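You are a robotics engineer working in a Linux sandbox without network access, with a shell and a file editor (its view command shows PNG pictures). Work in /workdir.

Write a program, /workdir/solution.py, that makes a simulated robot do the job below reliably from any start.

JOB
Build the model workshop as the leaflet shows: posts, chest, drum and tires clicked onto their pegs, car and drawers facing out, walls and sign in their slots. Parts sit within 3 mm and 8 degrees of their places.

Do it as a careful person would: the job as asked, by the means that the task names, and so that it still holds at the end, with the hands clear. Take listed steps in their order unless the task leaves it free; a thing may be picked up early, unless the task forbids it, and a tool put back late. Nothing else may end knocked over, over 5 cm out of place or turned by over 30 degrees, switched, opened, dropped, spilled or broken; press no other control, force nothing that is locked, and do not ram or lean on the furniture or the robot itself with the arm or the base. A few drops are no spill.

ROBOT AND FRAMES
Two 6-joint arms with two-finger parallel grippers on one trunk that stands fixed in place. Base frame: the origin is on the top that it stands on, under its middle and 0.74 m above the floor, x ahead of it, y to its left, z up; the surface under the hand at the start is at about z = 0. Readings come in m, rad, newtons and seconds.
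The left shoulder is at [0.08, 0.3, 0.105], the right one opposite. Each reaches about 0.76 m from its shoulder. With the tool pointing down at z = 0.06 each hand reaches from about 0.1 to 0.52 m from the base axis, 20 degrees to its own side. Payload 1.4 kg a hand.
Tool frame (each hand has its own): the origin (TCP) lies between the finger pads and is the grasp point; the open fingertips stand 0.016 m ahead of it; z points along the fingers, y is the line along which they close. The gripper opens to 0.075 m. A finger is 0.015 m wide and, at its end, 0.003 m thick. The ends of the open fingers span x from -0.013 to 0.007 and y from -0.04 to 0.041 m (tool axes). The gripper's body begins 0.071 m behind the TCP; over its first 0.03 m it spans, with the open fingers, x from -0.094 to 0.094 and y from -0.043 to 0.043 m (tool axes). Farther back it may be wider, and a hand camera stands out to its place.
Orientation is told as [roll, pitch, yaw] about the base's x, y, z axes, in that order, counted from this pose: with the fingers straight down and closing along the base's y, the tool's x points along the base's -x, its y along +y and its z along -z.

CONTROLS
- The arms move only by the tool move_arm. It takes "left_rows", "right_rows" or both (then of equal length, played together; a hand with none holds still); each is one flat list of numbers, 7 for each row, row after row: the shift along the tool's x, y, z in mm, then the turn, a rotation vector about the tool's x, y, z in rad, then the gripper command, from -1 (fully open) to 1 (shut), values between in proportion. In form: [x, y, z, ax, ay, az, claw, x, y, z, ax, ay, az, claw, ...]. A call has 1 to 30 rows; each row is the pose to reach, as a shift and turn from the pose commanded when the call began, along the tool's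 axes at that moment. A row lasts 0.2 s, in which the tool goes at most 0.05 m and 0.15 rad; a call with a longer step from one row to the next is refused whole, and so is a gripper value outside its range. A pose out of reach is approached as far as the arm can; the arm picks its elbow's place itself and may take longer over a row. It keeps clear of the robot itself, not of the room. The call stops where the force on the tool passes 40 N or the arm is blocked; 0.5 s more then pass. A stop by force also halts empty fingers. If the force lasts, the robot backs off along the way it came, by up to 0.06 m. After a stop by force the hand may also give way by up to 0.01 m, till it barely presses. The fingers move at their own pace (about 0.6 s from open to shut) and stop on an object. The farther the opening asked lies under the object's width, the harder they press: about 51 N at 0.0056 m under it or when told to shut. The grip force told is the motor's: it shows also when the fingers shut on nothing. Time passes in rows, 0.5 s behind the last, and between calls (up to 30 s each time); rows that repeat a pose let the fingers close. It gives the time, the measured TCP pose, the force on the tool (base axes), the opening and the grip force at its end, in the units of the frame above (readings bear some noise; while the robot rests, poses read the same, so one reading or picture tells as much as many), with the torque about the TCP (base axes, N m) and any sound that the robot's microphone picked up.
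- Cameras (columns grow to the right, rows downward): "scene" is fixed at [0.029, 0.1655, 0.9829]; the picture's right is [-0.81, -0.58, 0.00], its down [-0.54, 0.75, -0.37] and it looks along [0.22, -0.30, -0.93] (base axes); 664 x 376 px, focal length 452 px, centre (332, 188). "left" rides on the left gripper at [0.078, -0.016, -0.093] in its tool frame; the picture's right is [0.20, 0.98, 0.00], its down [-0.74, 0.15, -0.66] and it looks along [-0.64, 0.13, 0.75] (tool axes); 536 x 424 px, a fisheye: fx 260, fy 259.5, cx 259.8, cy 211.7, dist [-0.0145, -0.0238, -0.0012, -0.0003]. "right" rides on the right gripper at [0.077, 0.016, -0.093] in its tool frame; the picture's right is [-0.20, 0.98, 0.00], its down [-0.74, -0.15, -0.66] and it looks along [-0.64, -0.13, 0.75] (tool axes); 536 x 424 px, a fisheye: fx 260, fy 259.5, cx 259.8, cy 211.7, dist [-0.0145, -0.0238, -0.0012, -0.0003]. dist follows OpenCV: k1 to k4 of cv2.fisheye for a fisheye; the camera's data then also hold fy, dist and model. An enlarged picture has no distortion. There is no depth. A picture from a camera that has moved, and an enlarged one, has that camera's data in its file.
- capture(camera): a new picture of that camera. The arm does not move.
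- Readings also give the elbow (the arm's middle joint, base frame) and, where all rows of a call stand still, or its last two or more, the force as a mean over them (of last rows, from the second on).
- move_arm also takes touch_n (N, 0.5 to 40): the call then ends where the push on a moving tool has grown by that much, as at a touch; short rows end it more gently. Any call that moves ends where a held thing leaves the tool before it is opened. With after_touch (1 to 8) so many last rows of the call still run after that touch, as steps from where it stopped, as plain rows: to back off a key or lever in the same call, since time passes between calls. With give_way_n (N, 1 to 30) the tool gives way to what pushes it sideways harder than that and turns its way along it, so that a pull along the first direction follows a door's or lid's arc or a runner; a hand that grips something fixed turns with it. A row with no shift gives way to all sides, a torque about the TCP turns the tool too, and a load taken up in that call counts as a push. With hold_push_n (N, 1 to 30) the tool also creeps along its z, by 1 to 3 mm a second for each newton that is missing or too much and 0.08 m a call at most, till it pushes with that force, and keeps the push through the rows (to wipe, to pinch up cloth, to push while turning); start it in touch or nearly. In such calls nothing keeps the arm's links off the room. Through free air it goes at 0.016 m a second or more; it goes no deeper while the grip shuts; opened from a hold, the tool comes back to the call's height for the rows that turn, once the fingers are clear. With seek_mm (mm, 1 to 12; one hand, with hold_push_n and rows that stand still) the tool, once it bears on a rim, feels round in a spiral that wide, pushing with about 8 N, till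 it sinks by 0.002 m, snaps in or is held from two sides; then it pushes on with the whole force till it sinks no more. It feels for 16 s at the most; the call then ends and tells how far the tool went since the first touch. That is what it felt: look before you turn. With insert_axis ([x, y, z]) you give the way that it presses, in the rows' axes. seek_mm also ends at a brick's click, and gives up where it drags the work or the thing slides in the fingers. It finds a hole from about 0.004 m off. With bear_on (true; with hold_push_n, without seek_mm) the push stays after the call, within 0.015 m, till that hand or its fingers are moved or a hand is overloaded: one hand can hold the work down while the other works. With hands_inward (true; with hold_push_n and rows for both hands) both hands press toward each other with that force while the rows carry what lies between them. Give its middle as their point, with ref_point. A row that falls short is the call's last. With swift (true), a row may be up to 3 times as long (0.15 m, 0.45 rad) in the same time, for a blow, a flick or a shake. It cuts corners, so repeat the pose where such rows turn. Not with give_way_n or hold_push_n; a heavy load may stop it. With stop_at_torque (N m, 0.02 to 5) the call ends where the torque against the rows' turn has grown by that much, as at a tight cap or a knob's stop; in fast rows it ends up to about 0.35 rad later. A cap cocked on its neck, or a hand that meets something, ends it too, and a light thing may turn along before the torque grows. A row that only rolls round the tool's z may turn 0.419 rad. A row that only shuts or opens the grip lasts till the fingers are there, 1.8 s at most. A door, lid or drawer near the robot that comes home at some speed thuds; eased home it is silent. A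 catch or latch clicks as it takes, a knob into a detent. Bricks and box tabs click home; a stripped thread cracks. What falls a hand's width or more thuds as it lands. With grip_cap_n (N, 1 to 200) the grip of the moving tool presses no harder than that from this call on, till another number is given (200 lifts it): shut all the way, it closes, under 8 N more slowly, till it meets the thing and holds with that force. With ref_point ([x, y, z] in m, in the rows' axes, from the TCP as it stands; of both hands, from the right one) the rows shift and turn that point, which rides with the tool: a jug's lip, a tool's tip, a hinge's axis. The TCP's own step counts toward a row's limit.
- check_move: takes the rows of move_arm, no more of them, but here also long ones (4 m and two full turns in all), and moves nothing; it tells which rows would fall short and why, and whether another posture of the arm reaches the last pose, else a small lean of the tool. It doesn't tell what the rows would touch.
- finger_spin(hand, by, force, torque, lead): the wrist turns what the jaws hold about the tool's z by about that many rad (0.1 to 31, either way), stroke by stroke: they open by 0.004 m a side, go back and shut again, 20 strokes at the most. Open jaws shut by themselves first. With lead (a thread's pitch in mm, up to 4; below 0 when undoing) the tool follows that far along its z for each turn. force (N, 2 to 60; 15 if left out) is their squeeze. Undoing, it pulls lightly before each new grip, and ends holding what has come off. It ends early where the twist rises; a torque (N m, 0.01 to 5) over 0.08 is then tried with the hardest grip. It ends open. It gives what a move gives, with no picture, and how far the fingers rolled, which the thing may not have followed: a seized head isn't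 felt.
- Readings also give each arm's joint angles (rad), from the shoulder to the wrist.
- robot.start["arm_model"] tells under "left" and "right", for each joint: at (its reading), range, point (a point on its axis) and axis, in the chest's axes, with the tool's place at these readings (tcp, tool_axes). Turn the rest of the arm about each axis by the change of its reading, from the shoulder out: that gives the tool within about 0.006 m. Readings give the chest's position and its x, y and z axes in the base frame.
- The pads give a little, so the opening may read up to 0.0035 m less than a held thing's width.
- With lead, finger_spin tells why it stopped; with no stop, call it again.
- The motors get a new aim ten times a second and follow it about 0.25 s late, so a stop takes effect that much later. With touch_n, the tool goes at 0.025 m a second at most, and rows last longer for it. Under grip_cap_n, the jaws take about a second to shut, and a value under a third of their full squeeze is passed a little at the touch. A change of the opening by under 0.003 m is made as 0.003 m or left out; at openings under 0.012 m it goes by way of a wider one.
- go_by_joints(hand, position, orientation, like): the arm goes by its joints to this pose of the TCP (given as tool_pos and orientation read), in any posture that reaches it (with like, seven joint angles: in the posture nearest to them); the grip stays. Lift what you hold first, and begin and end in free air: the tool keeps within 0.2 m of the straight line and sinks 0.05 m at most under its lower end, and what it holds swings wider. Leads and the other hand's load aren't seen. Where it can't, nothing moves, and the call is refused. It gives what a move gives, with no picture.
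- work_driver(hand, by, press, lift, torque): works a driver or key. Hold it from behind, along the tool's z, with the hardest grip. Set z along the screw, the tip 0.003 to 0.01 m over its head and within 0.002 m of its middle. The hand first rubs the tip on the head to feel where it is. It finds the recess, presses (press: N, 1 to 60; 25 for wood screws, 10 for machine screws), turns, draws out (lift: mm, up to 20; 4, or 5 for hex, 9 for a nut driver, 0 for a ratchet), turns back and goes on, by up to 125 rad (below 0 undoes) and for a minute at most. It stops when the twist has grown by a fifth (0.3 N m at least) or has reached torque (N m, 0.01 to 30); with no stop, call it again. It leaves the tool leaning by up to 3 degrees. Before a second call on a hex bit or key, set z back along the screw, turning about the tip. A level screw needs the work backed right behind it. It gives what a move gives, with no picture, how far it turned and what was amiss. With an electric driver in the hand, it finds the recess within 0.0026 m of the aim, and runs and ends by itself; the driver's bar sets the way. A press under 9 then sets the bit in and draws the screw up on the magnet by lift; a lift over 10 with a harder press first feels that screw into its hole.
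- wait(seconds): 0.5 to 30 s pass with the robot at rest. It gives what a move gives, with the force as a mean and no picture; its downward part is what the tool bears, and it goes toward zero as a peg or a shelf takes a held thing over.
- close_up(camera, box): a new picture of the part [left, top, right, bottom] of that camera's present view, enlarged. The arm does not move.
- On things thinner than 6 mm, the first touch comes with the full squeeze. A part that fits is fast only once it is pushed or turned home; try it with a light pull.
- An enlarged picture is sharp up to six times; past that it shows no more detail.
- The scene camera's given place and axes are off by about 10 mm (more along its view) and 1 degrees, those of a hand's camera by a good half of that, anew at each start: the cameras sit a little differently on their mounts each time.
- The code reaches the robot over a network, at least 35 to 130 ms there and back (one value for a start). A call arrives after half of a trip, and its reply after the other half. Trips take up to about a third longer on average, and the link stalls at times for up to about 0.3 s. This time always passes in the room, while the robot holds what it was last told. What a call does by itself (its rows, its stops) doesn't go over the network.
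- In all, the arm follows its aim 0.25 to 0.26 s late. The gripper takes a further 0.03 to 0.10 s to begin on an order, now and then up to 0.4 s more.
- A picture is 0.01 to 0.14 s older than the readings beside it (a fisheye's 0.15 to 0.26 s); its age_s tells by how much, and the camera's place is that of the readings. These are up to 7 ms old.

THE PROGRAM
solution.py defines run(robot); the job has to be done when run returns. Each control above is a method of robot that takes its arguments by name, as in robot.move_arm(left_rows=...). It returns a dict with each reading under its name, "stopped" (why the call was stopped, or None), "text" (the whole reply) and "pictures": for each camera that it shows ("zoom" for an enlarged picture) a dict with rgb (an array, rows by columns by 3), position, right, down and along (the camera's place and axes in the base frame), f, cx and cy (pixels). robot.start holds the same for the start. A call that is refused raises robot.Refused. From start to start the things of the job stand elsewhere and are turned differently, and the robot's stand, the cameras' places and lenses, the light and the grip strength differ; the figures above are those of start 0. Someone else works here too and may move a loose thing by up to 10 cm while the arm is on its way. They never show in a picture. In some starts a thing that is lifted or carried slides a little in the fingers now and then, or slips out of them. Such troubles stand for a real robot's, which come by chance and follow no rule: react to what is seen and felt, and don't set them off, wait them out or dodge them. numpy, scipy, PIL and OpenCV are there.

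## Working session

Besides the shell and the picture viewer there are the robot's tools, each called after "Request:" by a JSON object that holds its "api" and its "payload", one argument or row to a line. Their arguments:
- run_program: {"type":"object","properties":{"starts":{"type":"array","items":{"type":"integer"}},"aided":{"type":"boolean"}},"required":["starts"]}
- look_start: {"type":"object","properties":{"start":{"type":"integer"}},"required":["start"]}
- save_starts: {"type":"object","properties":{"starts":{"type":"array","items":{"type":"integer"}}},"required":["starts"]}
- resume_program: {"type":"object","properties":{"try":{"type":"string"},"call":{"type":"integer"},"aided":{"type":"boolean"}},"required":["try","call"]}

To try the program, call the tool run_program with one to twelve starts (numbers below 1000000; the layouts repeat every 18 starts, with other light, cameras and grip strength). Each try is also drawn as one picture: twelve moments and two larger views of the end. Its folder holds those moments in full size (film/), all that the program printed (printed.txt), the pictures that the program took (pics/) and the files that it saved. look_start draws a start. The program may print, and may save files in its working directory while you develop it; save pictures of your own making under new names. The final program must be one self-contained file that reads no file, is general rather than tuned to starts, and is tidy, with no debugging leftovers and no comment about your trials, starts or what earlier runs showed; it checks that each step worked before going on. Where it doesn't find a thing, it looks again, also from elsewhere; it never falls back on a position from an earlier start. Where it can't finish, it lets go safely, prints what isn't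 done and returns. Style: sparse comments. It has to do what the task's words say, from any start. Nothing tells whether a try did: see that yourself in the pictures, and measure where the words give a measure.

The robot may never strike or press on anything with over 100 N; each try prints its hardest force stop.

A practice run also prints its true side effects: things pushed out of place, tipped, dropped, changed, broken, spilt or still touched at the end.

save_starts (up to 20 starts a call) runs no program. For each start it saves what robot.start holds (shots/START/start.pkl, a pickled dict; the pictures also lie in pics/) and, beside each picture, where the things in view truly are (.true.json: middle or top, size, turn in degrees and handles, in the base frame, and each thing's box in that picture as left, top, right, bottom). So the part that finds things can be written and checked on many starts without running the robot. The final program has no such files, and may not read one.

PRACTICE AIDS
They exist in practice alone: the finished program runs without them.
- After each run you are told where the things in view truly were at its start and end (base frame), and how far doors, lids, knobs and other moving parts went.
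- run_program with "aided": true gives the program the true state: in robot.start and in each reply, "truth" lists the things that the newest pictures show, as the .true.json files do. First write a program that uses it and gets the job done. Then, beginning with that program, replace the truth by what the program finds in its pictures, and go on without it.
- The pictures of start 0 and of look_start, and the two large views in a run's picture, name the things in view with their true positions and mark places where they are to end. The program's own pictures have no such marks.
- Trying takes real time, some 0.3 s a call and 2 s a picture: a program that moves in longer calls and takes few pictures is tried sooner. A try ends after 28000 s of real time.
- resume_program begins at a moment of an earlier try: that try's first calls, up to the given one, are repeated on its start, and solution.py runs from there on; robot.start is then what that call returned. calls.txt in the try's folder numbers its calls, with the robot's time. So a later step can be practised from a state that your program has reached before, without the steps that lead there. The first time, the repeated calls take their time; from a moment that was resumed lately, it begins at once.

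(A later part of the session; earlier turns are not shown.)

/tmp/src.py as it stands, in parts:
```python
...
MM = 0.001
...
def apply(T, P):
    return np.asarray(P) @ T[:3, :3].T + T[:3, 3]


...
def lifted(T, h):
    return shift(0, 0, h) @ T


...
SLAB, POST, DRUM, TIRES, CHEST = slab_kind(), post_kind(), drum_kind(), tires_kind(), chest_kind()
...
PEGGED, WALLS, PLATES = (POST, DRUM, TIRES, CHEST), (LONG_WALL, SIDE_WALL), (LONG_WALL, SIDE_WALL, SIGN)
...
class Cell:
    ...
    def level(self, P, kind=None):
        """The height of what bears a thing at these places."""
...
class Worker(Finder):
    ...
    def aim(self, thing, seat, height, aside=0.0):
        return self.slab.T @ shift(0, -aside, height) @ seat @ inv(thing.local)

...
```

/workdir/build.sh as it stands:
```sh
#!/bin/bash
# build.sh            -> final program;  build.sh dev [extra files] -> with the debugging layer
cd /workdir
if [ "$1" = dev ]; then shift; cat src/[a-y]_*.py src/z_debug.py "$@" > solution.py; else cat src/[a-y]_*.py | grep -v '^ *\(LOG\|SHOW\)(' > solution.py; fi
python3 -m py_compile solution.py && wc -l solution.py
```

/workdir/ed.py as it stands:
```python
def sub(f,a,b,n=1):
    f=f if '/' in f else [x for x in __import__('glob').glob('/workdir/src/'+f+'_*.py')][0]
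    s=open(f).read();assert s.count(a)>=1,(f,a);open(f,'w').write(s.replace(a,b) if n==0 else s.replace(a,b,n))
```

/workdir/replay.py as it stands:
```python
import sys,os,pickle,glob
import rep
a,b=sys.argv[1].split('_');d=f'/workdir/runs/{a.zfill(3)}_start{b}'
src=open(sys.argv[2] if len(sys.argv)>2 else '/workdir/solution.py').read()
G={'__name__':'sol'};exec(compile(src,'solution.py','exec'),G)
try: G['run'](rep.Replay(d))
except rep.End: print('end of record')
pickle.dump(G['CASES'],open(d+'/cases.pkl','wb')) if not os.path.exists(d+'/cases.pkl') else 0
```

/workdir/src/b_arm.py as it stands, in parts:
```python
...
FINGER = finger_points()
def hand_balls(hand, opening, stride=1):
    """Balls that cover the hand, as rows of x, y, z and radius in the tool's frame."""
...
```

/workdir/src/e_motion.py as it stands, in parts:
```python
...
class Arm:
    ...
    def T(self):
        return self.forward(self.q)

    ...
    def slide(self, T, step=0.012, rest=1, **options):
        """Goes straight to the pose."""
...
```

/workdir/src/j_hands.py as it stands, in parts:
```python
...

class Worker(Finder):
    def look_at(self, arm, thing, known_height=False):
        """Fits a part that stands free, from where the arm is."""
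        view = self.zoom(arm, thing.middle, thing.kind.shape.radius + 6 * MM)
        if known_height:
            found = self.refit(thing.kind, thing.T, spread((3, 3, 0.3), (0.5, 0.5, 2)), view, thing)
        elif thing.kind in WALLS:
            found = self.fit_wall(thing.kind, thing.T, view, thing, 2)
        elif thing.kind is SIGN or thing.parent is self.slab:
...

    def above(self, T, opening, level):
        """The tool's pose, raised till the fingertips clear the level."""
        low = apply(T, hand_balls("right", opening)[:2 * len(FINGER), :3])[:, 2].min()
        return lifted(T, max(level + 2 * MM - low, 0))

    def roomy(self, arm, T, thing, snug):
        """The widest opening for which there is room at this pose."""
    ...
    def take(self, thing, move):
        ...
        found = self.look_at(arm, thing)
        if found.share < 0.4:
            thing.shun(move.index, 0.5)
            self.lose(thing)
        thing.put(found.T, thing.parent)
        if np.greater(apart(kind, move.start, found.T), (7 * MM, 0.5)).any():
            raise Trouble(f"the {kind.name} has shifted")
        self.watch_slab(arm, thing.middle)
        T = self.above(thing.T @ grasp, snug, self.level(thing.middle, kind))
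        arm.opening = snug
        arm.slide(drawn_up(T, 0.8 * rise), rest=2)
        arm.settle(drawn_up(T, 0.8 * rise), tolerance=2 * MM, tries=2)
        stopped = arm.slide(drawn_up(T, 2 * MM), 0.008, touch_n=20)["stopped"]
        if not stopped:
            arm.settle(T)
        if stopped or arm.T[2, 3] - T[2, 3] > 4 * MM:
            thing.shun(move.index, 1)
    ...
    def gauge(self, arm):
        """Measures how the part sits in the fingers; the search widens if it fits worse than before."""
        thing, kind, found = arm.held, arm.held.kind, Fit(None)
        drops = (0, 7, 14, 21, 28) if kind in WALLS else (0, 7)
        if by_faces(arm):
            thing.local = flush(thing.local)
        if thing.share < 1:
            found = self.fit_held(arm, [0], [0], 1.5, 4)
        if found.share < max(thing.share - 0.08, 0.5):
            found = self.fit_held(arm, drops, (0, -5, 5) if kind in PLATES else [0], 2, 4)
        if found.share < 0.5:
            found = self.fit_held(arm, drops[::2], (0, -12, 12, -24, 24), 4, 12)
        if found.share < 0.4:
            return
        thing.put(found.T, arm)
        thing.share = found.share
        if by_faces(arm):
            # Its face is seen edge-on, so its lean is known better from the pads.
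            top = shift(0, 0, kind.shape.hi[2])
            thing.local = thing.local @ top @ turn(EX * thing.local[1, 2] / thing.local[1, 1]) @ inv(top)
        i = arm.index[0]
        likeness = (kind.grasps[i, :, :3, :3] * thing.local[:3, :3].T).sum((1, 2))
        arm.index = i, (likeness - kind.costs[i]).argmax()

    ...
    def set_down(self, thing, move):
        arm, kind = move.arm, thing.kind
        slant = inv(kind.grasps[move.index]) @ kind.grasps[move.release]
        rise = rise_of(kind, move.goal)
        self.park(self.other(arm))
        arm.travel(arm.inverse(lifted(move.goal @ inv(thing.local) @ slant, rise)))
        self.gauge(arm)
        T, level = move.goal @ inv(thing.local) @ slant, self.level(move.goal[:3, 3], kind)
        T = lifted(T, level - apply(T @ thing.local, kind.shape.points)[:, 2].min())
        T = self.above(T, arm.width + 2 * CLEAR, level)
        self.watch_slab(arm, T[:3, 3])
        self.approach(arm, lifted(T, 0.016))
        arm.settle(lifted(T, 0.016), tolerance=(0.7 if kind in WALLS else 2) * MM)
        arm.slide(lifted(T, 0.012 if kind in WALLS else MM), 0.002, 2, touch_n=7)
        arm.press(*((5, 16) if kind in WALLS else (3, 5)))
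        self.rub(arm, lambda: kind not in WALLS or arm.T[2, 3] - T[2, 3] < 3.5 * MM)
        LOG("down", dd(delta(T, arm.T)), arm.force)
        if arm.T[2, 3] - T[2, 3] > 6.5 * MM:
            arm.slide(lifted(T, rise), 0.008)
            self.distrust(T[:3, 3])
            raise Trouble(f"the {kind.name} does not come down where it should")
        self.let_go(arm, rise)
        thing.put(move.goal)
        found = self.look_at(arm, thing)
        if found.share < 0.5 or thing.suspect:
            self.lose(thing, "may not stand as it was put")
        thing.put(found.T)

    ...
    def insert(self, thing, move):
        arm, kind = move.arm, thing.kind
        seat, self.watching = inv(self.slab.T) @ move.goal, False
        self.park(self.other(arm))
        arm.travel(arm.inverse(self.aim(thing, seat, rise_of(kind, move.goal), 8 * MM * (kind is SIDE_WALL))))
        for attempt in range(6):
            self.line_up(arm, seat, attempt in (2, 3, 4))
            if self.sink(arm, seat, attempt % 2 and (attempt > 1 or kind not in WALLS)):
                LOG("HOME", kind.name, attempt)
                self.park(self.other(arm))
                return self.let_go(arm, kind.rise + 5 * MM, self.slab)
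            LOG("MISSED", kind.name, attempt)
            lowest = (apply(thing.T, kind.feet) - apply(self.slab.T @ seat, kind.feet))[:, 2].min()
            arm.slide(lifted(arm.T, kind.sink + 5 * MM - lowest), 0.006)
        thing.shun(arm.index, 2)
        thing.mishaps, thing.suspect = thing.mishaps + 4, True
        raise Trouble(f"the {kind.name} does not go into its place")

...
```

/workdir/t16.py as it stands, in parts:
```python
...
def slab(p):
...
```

View /workdir/v/a.png

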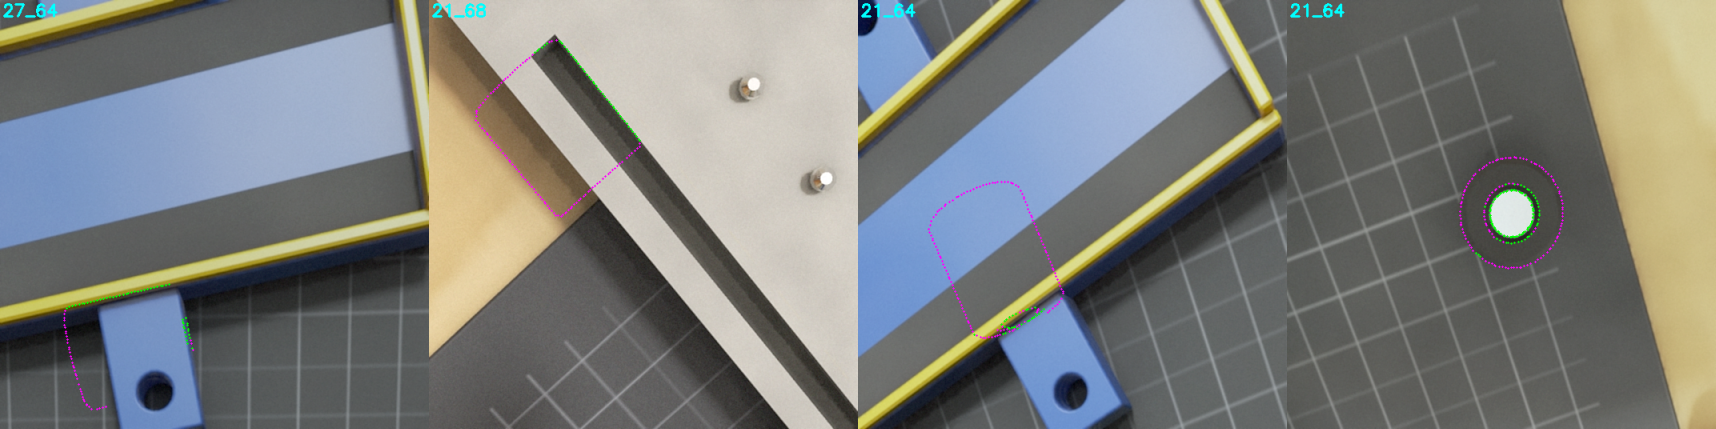

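```bash
cd /workdir && python3 - <<'E'
from ed import sub
sub('j','''            arm.slide(lifted(arm.T, kind.sink + 5 * MM - lowest), 0.006)
        thing.shun''','''            arm.slide(lifted(arm.T, kind.sink + 5 * MM - lowest), 0.006)
            if tip_height(self.aim(thing, seat, 0), arm.width) < self.slab.T[2, 3] + MM:
                break
        thing.shun''')
sub('j','''    def above(self, T, opening, level):
        """The tool's pose, raised till the fingertips clear the level."""
        low = apply(T, hand_balls("right", opening)[:2 * len(FINGER), :3])[:, 2].min()
        return lifted(T, max(level + 2 * MM - low, 0))

''','')
sub('j','''class Worker(Finder):''','''def tip_height(T, opening):
    return apply(T, hand_balls("right", opening)[:2 * len(FINGER), :3])[:, 2].min()


def above(T, opening, level):
    """The tool's pose, raised till the fingertips clear the level."""
    return lifted(T, max(level + 2 * MM - tip_height(T, opening), 0))


class Worker(Finder):''')
sub('j','self.above(','above(',0)
sub('j','if arm.T[2, 3] - T[2, 3] > 6.5 * MM:','if arm.T[2, 3] - T[2, 3] > (6.5 if kind in WALLS else 10) * MM:')
sub('j','''        drops = (0, 7, 14, 21, 28) if kind in WALLS else (0, 7)
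''','''        drops = (0, 7, 14, 21, 28) if kind in WALLS else (0, 7)
        if kind is TIRES and arm.width < 0.016:  # squashed out of shape
            return
''')
E
grep -n "above(" src/*.py; awk 'length>120 && !/LOG\(|SHOW\(/ {print FILENAME": "FNR}' src/[a-y]*.py; cat src/b_arm.py src/e_motion.py
```

```text
src/j_hands.py:20:def above(T, opening, level):
src/j_hands.py:79:        T = above(thing.T @ grasp, snug, self.level(thing.middle, kind))
src/j_hands.py:187:        T = above(T, arm.width + 2 * CLEAR, level)


# ---------------------------------------------------------------- the arms' geometry (the left mirrors the right)

DOWN = np.diag([-1.0, 1, -1])
MIRROR = np.diag([1.0, -1, 1, 1])
BASE = np.array([0.06, -0.3, 0.105])
SHOULDER, LINKS, KINK = 0.02, np.array([0.264, 0.2522, 0.074]), 0.2401
WRIST_TO_TCP = np.array([0.044, 0, 0.1663])
Q_LOW = np.array([-1.7, -1.2, 0.45, -1.45, 0.45, -2.02])
Q_HIGH = np.array([2.0, 1.95, 2.75, 1.51, 2.69, 2.02])
OPEN = 0.075
TABLE = 0.002
FAR = 0.04
# A finger's back edge and thickness (mm) at stations along the tool's z; its front edge is straight.
FINGER_Z = (-66, -54, -52, -46, -33, -13, -8, 16)
FINGER_BACK = (-94, -94, -87, -67, -47, -27.5, -23.6, -5)
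FINGER_THICK = (23, 23, 23, 22, 16.5, 8.6, 6.7, 3)
FINGER_FRONT = 6.5


def side(hand):
    return 1 if hand == "right" else -1


def chain(hand, Q):
    """The tool's pose, and the shoulder, elbow, wrist joints and wrist motor, for joint angles Q."""
    Q = np.asarray(Q, float)
    pitch = np.cumsum(Q[..., 1:4], -1) - [0, KINK, 0]
    steps = np.stack([np.sin(pitch), 0 * pitch, np.cos(pitch)], -1) * LINKS[:, None]
    steps = np.concatenate([0 * steps[..., :1, :] + [SHOULDER, 0, 0], steps], -2)
    swivel = about(2, Q[..., 0])
    joints = BASE + np.cumsum(steps, -2) @ np.swapaxes(swivel, -1, -2)
    wrist = swivel @ about(1, pitch[..., 2] - np.pi)
    R = wrist @ about(0, np.pi / 2 - Q[..., 4]) @ about(2, -Q[..., 5]) @ DOWN
    T = pose(R, joints[..., 3, :] + R @ WRIST_TO_TCP)
    joints = np.concatenate([joints, joints[..., 3:, :] + 0.072 * wrist[..., None, :, 0]], -2)
    return (T, joints) if hand == "right" else (MIRROR @ T @ MIRROR, joints * [1, -1, 1])


def forward(hand, Q):
    return chain(hand, Q)[0]


def inverse(hand, T):
    """Joint angles for tool poses; the elbow comes out straight for those beyond reach."""
    T = T if hand == "right" else MIRROR @ T @ MIRROR
    W = T[..., :3, 3] - T[..., :3, :3] @ WRIST_TO_TCP - BASE
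    q1 = np.arctan2(W[..., 1], W[..., 0])
    N = about(2, -q1) @ T[..., :3, :3] @ DOWN
    lean = np.arctan2(N[..., 0, 2], N[..., 2, 2])
    out = norm(W[..., :2]) - SHOULDER + LINKS[2] * np.sin(lean)
    up = W[..., 2] + LINKS[2] * np.cos(lean)
    a, b = LINKS[:2]
    bend = np.arccos(np.clip((out ** 2 + up ** 2 - a * a - b * b) / (2 * a * b), -1, 1))
    q2 = np.arctan2(out, up) - np.arctan2(b * np.sin(bend), a + b * np.cos(bend))
    q5 = np.arcsin(np.clip(N[..., 1, 2], -1, 1)) + np.pi / 2
    return np.stack([q1, q2, bend + KINK, lean + np.pi - q2 - bend - KINK, q5,
                     np.arctan2(-N[..., 1, 0], N[..., 1, 1])], -1)


def finger_points():
    """Points on a finger; y counts outward from its pad."""
    points = []
    for z in (16, 12.5, 9, 5, 1, -3, -8, -13, -19, -26, -33, -40, -46, -54, -66):
        back, thick = np.interp(z, FINGER_Z, FINGER_BACK), np.interp(z, FINGER_Z, FINGER_THICK)
        n = int((FINGER_FRONT - back) / (5 if z > -10 else 11)) + 2
        points += [(x, y, z) for x in np.linspace(back, FINGER_FRONT, n) for y in (0, thick)]
    return np.array(points) * MM


FINGER = finger_points()


def hand_balls(hand, opening, stride=1):
    """Balls that cover the hand, as rows of x, y, z and radius in the tool's frame."""
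    finger = np.c_[FINGER + [0, opening / 2, 0], np.full(len(FINGER), (stride - 1) * MM)][::stride]
    plate = [(x, y, -76, 14) for x in (-82, -57, -31, -6) for y in (-32, -11, 11, 32)]
    motor = [(-44, 0, z, 34) for z in (-105, -130, -155, -175)] + [(-83, y, -99, 15) for y in (-6, 6)]
    camera = [(x, side(hand) * (x + 15) * 0.17, -122 + (x + 15) * 0.12, 9) for x in range(0, 70, 12)]
    camera.append((88, side(hand) * 18, -107, 17))
    return np.vstack([finger, finger * [1, -1, 1, 1], np.array(plate + motor + camera) * MM])


def arm_balls(joints):
    """Balls that cover the links, for rows of joint places."""
    stations = [(0, 0.6, 55), (0, 0.8, 55), (1, 0, 60), (1, 0.2, 75), (1, 0.4, 70), (1, 0.6, 60), (1, 0.8, 55),
                (2, 0, 52), (2, 0.5, 48), (3, 0, 45), (3, 0.5, 42), (3, 1, 46)]
    k, part, radius = np.array(stations).T
    a, b = joints[..., k.astype(int), :], joints[..., k.astype(int) + 1, :]
    return a + (b - a) * part[:, None], radius * MM


def least_gap(P, radii, blocks, floor):
    """For each row of balls, its least distance from the blocks and the floor, up to FAR."""
    gaps = np.minimum((P[..., 2] - radii - floor).min(1), FAR)
    rows, r = np.repeat(np.arange(len(P)), P.shape[1]), np.tile(radii, len(P))
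    P = P.reshape(-1, 3)
    lo, hi = (P - (r + FAR)[:, None]).T.copy(), (P + (r + FAR)[:, None]).T.copy()
    least, most = lo.min(1), hi.max(1)
    for b in blocks:
        if (b.hi > least).all() and (b.lo < most).all():
            near = np.flatnonzero((lo[2] < b.hi[2]) & (lo[1] < b.hi[1]) & (hi[1] > b.lo[1])
                                  & (lo[0] < b.hi[0]) & (hi[0] > b.lo[0]))
            np.minimum.at(gaps, rows[near], b.gap(P[near]) - r[near])
    return gaps


def between(a, b, step=0.025):
    return np.linspace(a, b, int(np.abs(b - a).max() / step) + 2)


def route(start, goal, gaps, margin, rng):
    """Joint waypoints that keep the margin, or less of it near the ends; None if none are found."""
    ends = np.array([start, goal])
    slack = gaps(ends) - 1.5 * MM

    def free(a, b):
        Q = between(a, b)
        need = np.minimum(margin, (slack + 0.03 * np.maximum(norm(Q[:, None] - ends) - 0.1, 0)).min(1))
        return all((gaps(Q[k::3]) >= need[k::3]).all() for k in range(min(3, len(Q))))

    def shorten(path):
        kept = [0]
        while kept[-1] < len(path) - 1:
            i = kept[-1]
            kept.append(next(j for j in range(len(path) - 1, i, -1) if j == i + 1 or free(path[i], path[j])))
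        return [path[i] for i in kept]

    if free(start, goal):
        return [start, goal]
    for back, up in ((0.1, 0), (0.2, 0), (0.15, 0.15), (0.35, 0), (0.3, 0.3), (0.55, 0.1)):
        a, b = np.clip(ends - [0, back, up, -up, 0, 0], Q_LOW, Q_HIGH - 0.05)
        if free(start, a) and free(b, goal) and free(a, b):
            return shorten([start, a, b, goal])
    trees = [([start], [0]), ([goal], [0])]
    lo, hi = np.maximum(ends.min(0) - 0.8, Q_LOW + 0.05), np.minimum(ends.max(0) + 0.8, Q_HIGH - 0.05)
    for k in range(700):
        target, tips = rng.uniform(lo, hi), []
        for nodes, parents in trees[::1 if k % 2 else -1]:
            i = norm(np.array(nodes) - target).argmin()
            if not tips:
                target = nodes[i] + unit(target - nodes[i]) * rng.uniform(0.1, 0.7)
            if not free(nodes[i], target):
                break
            nodes.append(target)
            parents.append(i)
            tips.append(i)
        if len(tips) == 2:
            halves = []
            for nodes, parents in trees:
                line = [len(nodes) - 1]
                while line[-1]:
                    line.append(parents[line[-1]])
                halves.append([nodes[i] for i in line])
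            return shorten(halves[0][::-1] + halves[1][1:])
    return None


# ---------------------------------------------------------------- moving and looking

def camera_pose(picture):
    U, _, V = np.linalg.svd(np.array([picture["right"], picture["down"], picture["along"]]).T)
    return pose(U @ V, picture["position"])


class Arm:
    """One arm. Its poses are true ones: the readings, corrected by the calibration."""

    def __init__(self, cell, hand):
        self.cell, self.robot, self.hand = cell, cell.robot, hand
        self.offsets, self.drift = np.zeros(6), np.eye(4)
        self.opening, self.held, self.index = OPEN, None, None
        self.read(self.robot.start)
        picture = self.robot.start["pictures"][hand]
        self.mount = self.given_mount = inv(self.reading) @ camera_pose(picture)
        self.lens, self.home = View(picture, np.eye(4)), self.q

    def read(self, reply):
        roll, pitch, yaw = reply[self.hand + "_orientation"]
        self.reading = pose(about(2, yaw) @ about(1, pitch) @ about(0, roll) @ DOWN, reply[self.hand + "_tool_pos"])
        self.width = reply[self.hand + "_width"]
        self.force = np.array(reply[self.hand + "_contact_force"])

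    @property
    def q(self):
        return inverse(self.hand, self.reading) + self.offsets

    @property
    def T(self):
        return self.forward(self.q)

    def chain(self, Q):
        T, joints = chain(self.hand, Q)
        return self.drift @ T, apply(self.drift, joints)

    def forward(self, Q):
        return self.chain(Q)[0]

    def inverse(self, T):
        return inverse(self.hand, inv(self.drift) @ T)

    def room(self, Q):
        """How far the joints stay from their limits."""
        return np.minimum(Q - self.offsets - Q_LOW, Q_HIGH - Q + self.offsets).min(-1)

    def gaps(self, Q, opening=None, load=None, blocks=None):
        """The least distance of the arm, and of the load's points (tool frame), from what is in the way."""
        balls = hand_balls(self.hand, self.opening if opening is None else opening)
        if load is not None:
            balls = np.vstack([balls, np.c_[load, np.zeros(len(load))]])
        T, joints = self.chain(Q)
        links, radii = arm_balls(joints)
        P = np.concatenate([apply_all(T, balls[:, :3]), links], 1)
        blocks = self.cell.blocks(self) if blocks is None else blocks
        tips = np.r_[balls[:, 2] > 0, np.zeros(len(radii))]
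        upper_arm = joints[:, :1] + (joints[:, 1:2] - joints[:, :1]) * np.linspace(0.1, 0.5, 5)[:, None]
        own = norm(upper_arm - (T @ self.mount @ shift(0, 0, -0.015))[:, None, :3, 3]).min(1) - 0.062
        outreach = np.sin(np.cumsum(Q[:, 1:4], 1) - [0, KINK, 0]) @ LINKS
        return np.min([least_gap(P, np.r_[balls[:, 3], radii], blocks, TABLE - 8 * MM * tips), own, outreach], 0)

    def load(self):
        return None if self.held is None else apply(self.held.local, self.held.kind.sagged)

    def blocks(self, q=None, opening=None):
        """This arm as it stands in the other's way."""
        T, joints = self.chain(self.q if q is None else q)
        half, s = (opening or self.opening) / 2 / MM, side(self.hand)
        out = [Block(*extents, T) for extents in (
            ((-28, 7), half + 9, (-13, 16)), ((-60, 7), half + 20, (-42, -13)), ((-94, 7), half + 23, (-66, -42)),
            ((-96, 8), 46, (-200, -62)), ((8, 105), (-2 * s, 35 * s), (-131, -90)))]
        for a, b, half in zip(joints, joints[1:], (45, 60, 40, 40)):
            out.append(Block(half, half, (-35, norm(b - a) / MM + 35), pose(swing(EZ, b - a), a)))
        return out

    def play(self, poses, **options):
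        """One call through these true poses."""
        claw = float(np.clip(1 - 2 * self.opening / OPEN, -1, 1))
        told = forward(self.hand, self.inverse(np.array(poses)) - self.offsets)
        rows = [[*(D[:3, 3] / MM), *rotvec(D[:3, :3]), claw] for D in inv(self.reading) @ told]
        return self.call(rows, **options)

    def call(self, rows, **options):
        reply = self.robot.move_arm(**{self.hand + "_rows": [float(v) for v in np.ravel(rows)]}, **options)
        self.cell.hear(reply)
        return reply

    def follow(self, path):
        """Goes along joint waypoints, easing in and out of each call."""
        Q = np.vstack([between(a, b, 0.01)[1:] for a, b in zip(path, path[1:])])
        while len(Q):
            Q = np.vstack([between(self.q, Q[0], 0.01), Q[1:]])
            T = self.forward(Q)
            turns = np.arccos(np.clip(((T[1:, :3, :3] * T[:-1, :3, :3]).sum((1, 2)) - 1) / 2, -1, 1))
            cost = np.maximum.reduce([norm(np.diff(T[:, :3, 3], axis=0)) / 0.035, turns / 0.12,
                                      np.abs(np.diff(Q, axis=0)).max(1) / 0.13])
            s = np.r_[0, np.cumsum(cost + 1e-9)]
            last = np.searchsorted(s, 23, "right") - 1
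            n = int(s[last]) + 3
            speed = np.minimum(np.minimum(np.arange(1, n + 1), np.arange(n, 0, -1)), 2.5)
            at = np.cumsum(speed) / speed.sum() * s[last]
            rows = np.stack([np.interp(at, s, column) for column in Q.T], 1)
            reply = self.play(self.forward(np.vstack([rows, rows[-1]])))
            if reply["stopped"] or norm(self.T[:3, 3] - T[last, :3, 3]) > 0.02:
                raise Trouble(f"the {self.hand} arm was held up on its way")
            Q = Q[last + 1:]

    def way(self, q, margin=0.018):
        blocks, load = self.cell.blocks(self), self.load()
        return route(self.q, q, lambda Q: self.gaps(Q, load=load, blocks=blocks), margin, self.cell.rng)

    def travel(self, q):
        path = self.room(q) > 0 and (self.way(q) or self.way(q, 0.008))
        if not path:
            raise Trouble(f"no free way for the {self.hand} arm")
        self.follow(path)

    def reach_any(self, Q):
        """Goes to the first of these postures to which there is a roomy way, if there is one."""
        path = next(filter(None, map(self.way, Q)), None)
        if path:
            self.follow(path)
        return bool(path)

    def slide(self, T, step=0.012, rest=1, **options):
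        """Goes straight to the pose."""
        start = self.T
        d = delta(start, T)
        n = int(min(max(norm(d[:3]) / step, norm(d[3:]) / 0.08), 26)) + 1
        reply = self.play([nudge(start, d * min(k / n, 1)) for k in range(1, n + rest + 1)], **options)
        if reply["stopped"] and not options:
            raise Trouble(f"the {self.hand} hand ran into something")
        if "out of reach" in reply["text"] and norm(self.T[:3, 3] - T[:3, 3]) > max(3 * MM, 0.6 * d[2]):
            raise Trouble(f"the {self.hand} hand fell short")
        return reply

    def settle(self, T, points=(0, 0, 0), tolerance=0.7 * MM, tries=4):
        """Corrects the pose till it is right at these points of the tool's frame, or the tool is held up."""
        for k in range(tries):
            miss = norm((apply(self.T, points) - apply(T, points)) * [1, 1, 0.6]).max()
            if miss < tolerance * (1 + 0.1 * k) and norm(delta(self.T, T)[3:]) < 0.6 * DEG or norm(self.force) > 11:
                return
            self.slide(T)

    def grip(self, opening, rows=4, **options):
        self.opening = opening
        return self.play([self.T] * rows, **options)

    def press(self, force, rows=10, sways=None, **options):
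        """Bears straight down, standing still or swaying sideways."""
        poses = [self.T] * rows if sways is None else pose(p=sways) @ self.T
        return self.play(poses, hold_push_n=force, insert_axis=(-self.T[2, :3]).tolist(), **options)

    def view(self, points=None, least=90):
        """A new picture from the hand, enlarged on these points."""
        if points is None:
            picture = self.robot.capture(camera=self.hand)["pictures"][self.hand]
        else:
            uv = self.lens.project(apply(inv(self.T @ self.mount), points))
            lo, hi = np.clip([uv.min(0), uv.max(0)], 0, self.lens.size * [1, 0.78])
            half = np.clip((hi - lo).max(), least, 330) / 2
            middle = np.clip((lo + hi) / 2, half + [35, 0], self.lens.size - half - [50, 0])
            frame = [int(round(v)) for v in np.r_[middle - half, middle + half]]
            picture = self.robot.close_up(camera=self.hand, box=frame)["pictures"]["zoom"]
        q = inverse(self.hand, camera_pose(picture) @ inv(self.given_mount))
        view = View(picture, self.forward(q + self.offsets) @ self.mount)
        view.arm, view.q, view.width = self, q, self.width
        return view

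    def vantages(self, target, distance, cost, count=1, margin=0.025, owner=None, blocks=None):
        """Joint angles from which the camera has a free view of the target, cheapest first.

        cost takes the camera poses and the joint angles."""
        rng, n = self.cell.rng, 5000
        R = about(2, rng.uniform(-np.pi, np.pi, n)) @ about(1, rng.uniform(-0.7, 0.6, n))
        R = R @ about(0, rng.uniform(-0.7, 0.7, n)) @ DOWN
        up = rng.uniform(0.15, 0.5, n)
        sight = np.c_[np.zeros(n), -np.sin(up), np.cos(up)] * rng.uniform(*distance, (n, 1))
        T = pose(R, target - (R @ apply(self.mount, sight)[..., None])[..., 0])
        Q = self.inverse(T)
        ok = self.room(Q) > 0.03
        Q, eyes = Q[ok], T[ok] @ self.mount
        order = np.argsort(cost(eyes, Q) + 10 * ramp(-Q[:, 1], 0.5, 0.7))  # leaning back, the shoulder has play
        blocks = self.cell.blocks(self) if blocks is None else blocks
        screens = [b for b in blocks if b.gap(target) > 2 * MM
                   and not (b.owner and (b.owner in ("unknown", owner) or b.owner.astray))]
        found = []
        for batch in np.array_split(order, len(order) // 60 + 1):
            if len(found) >= count or not len(batch):
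                break
            line = target + (eyes[batch, None, :3, 3] - target) * np.linspace(0.04, 0.8, 40)[:, None]
            clear = least_gap(line, np.zeros(40), screens, -1) > 3 * MM
            found += list(Q[batch][clear & (self.gaps(Q[batch], load=self.load(), blocks=blocks) > margin)])
        return np.array(found[:count]).reshape(-1, 6)

    def effort(self, Q):
        return np.abs(Q - self.q).max(-1)
```

```bash
cd /workdir && ./build.sh dev && cp -r src bak/src_029b && timeout 500 ./py replay.py 28_73 2>&1 | tail -5 | cut -c1-200
```

```text
2768 solution.py
[362 646s] shut 12.7 [-0.08  0.08 -0.69 -0.07  0.27 -1.84]
DIVERGED at 364 close_up move_arm
[363 652s] real 85
DIVERGED at 365 close_up capture
end of record
```

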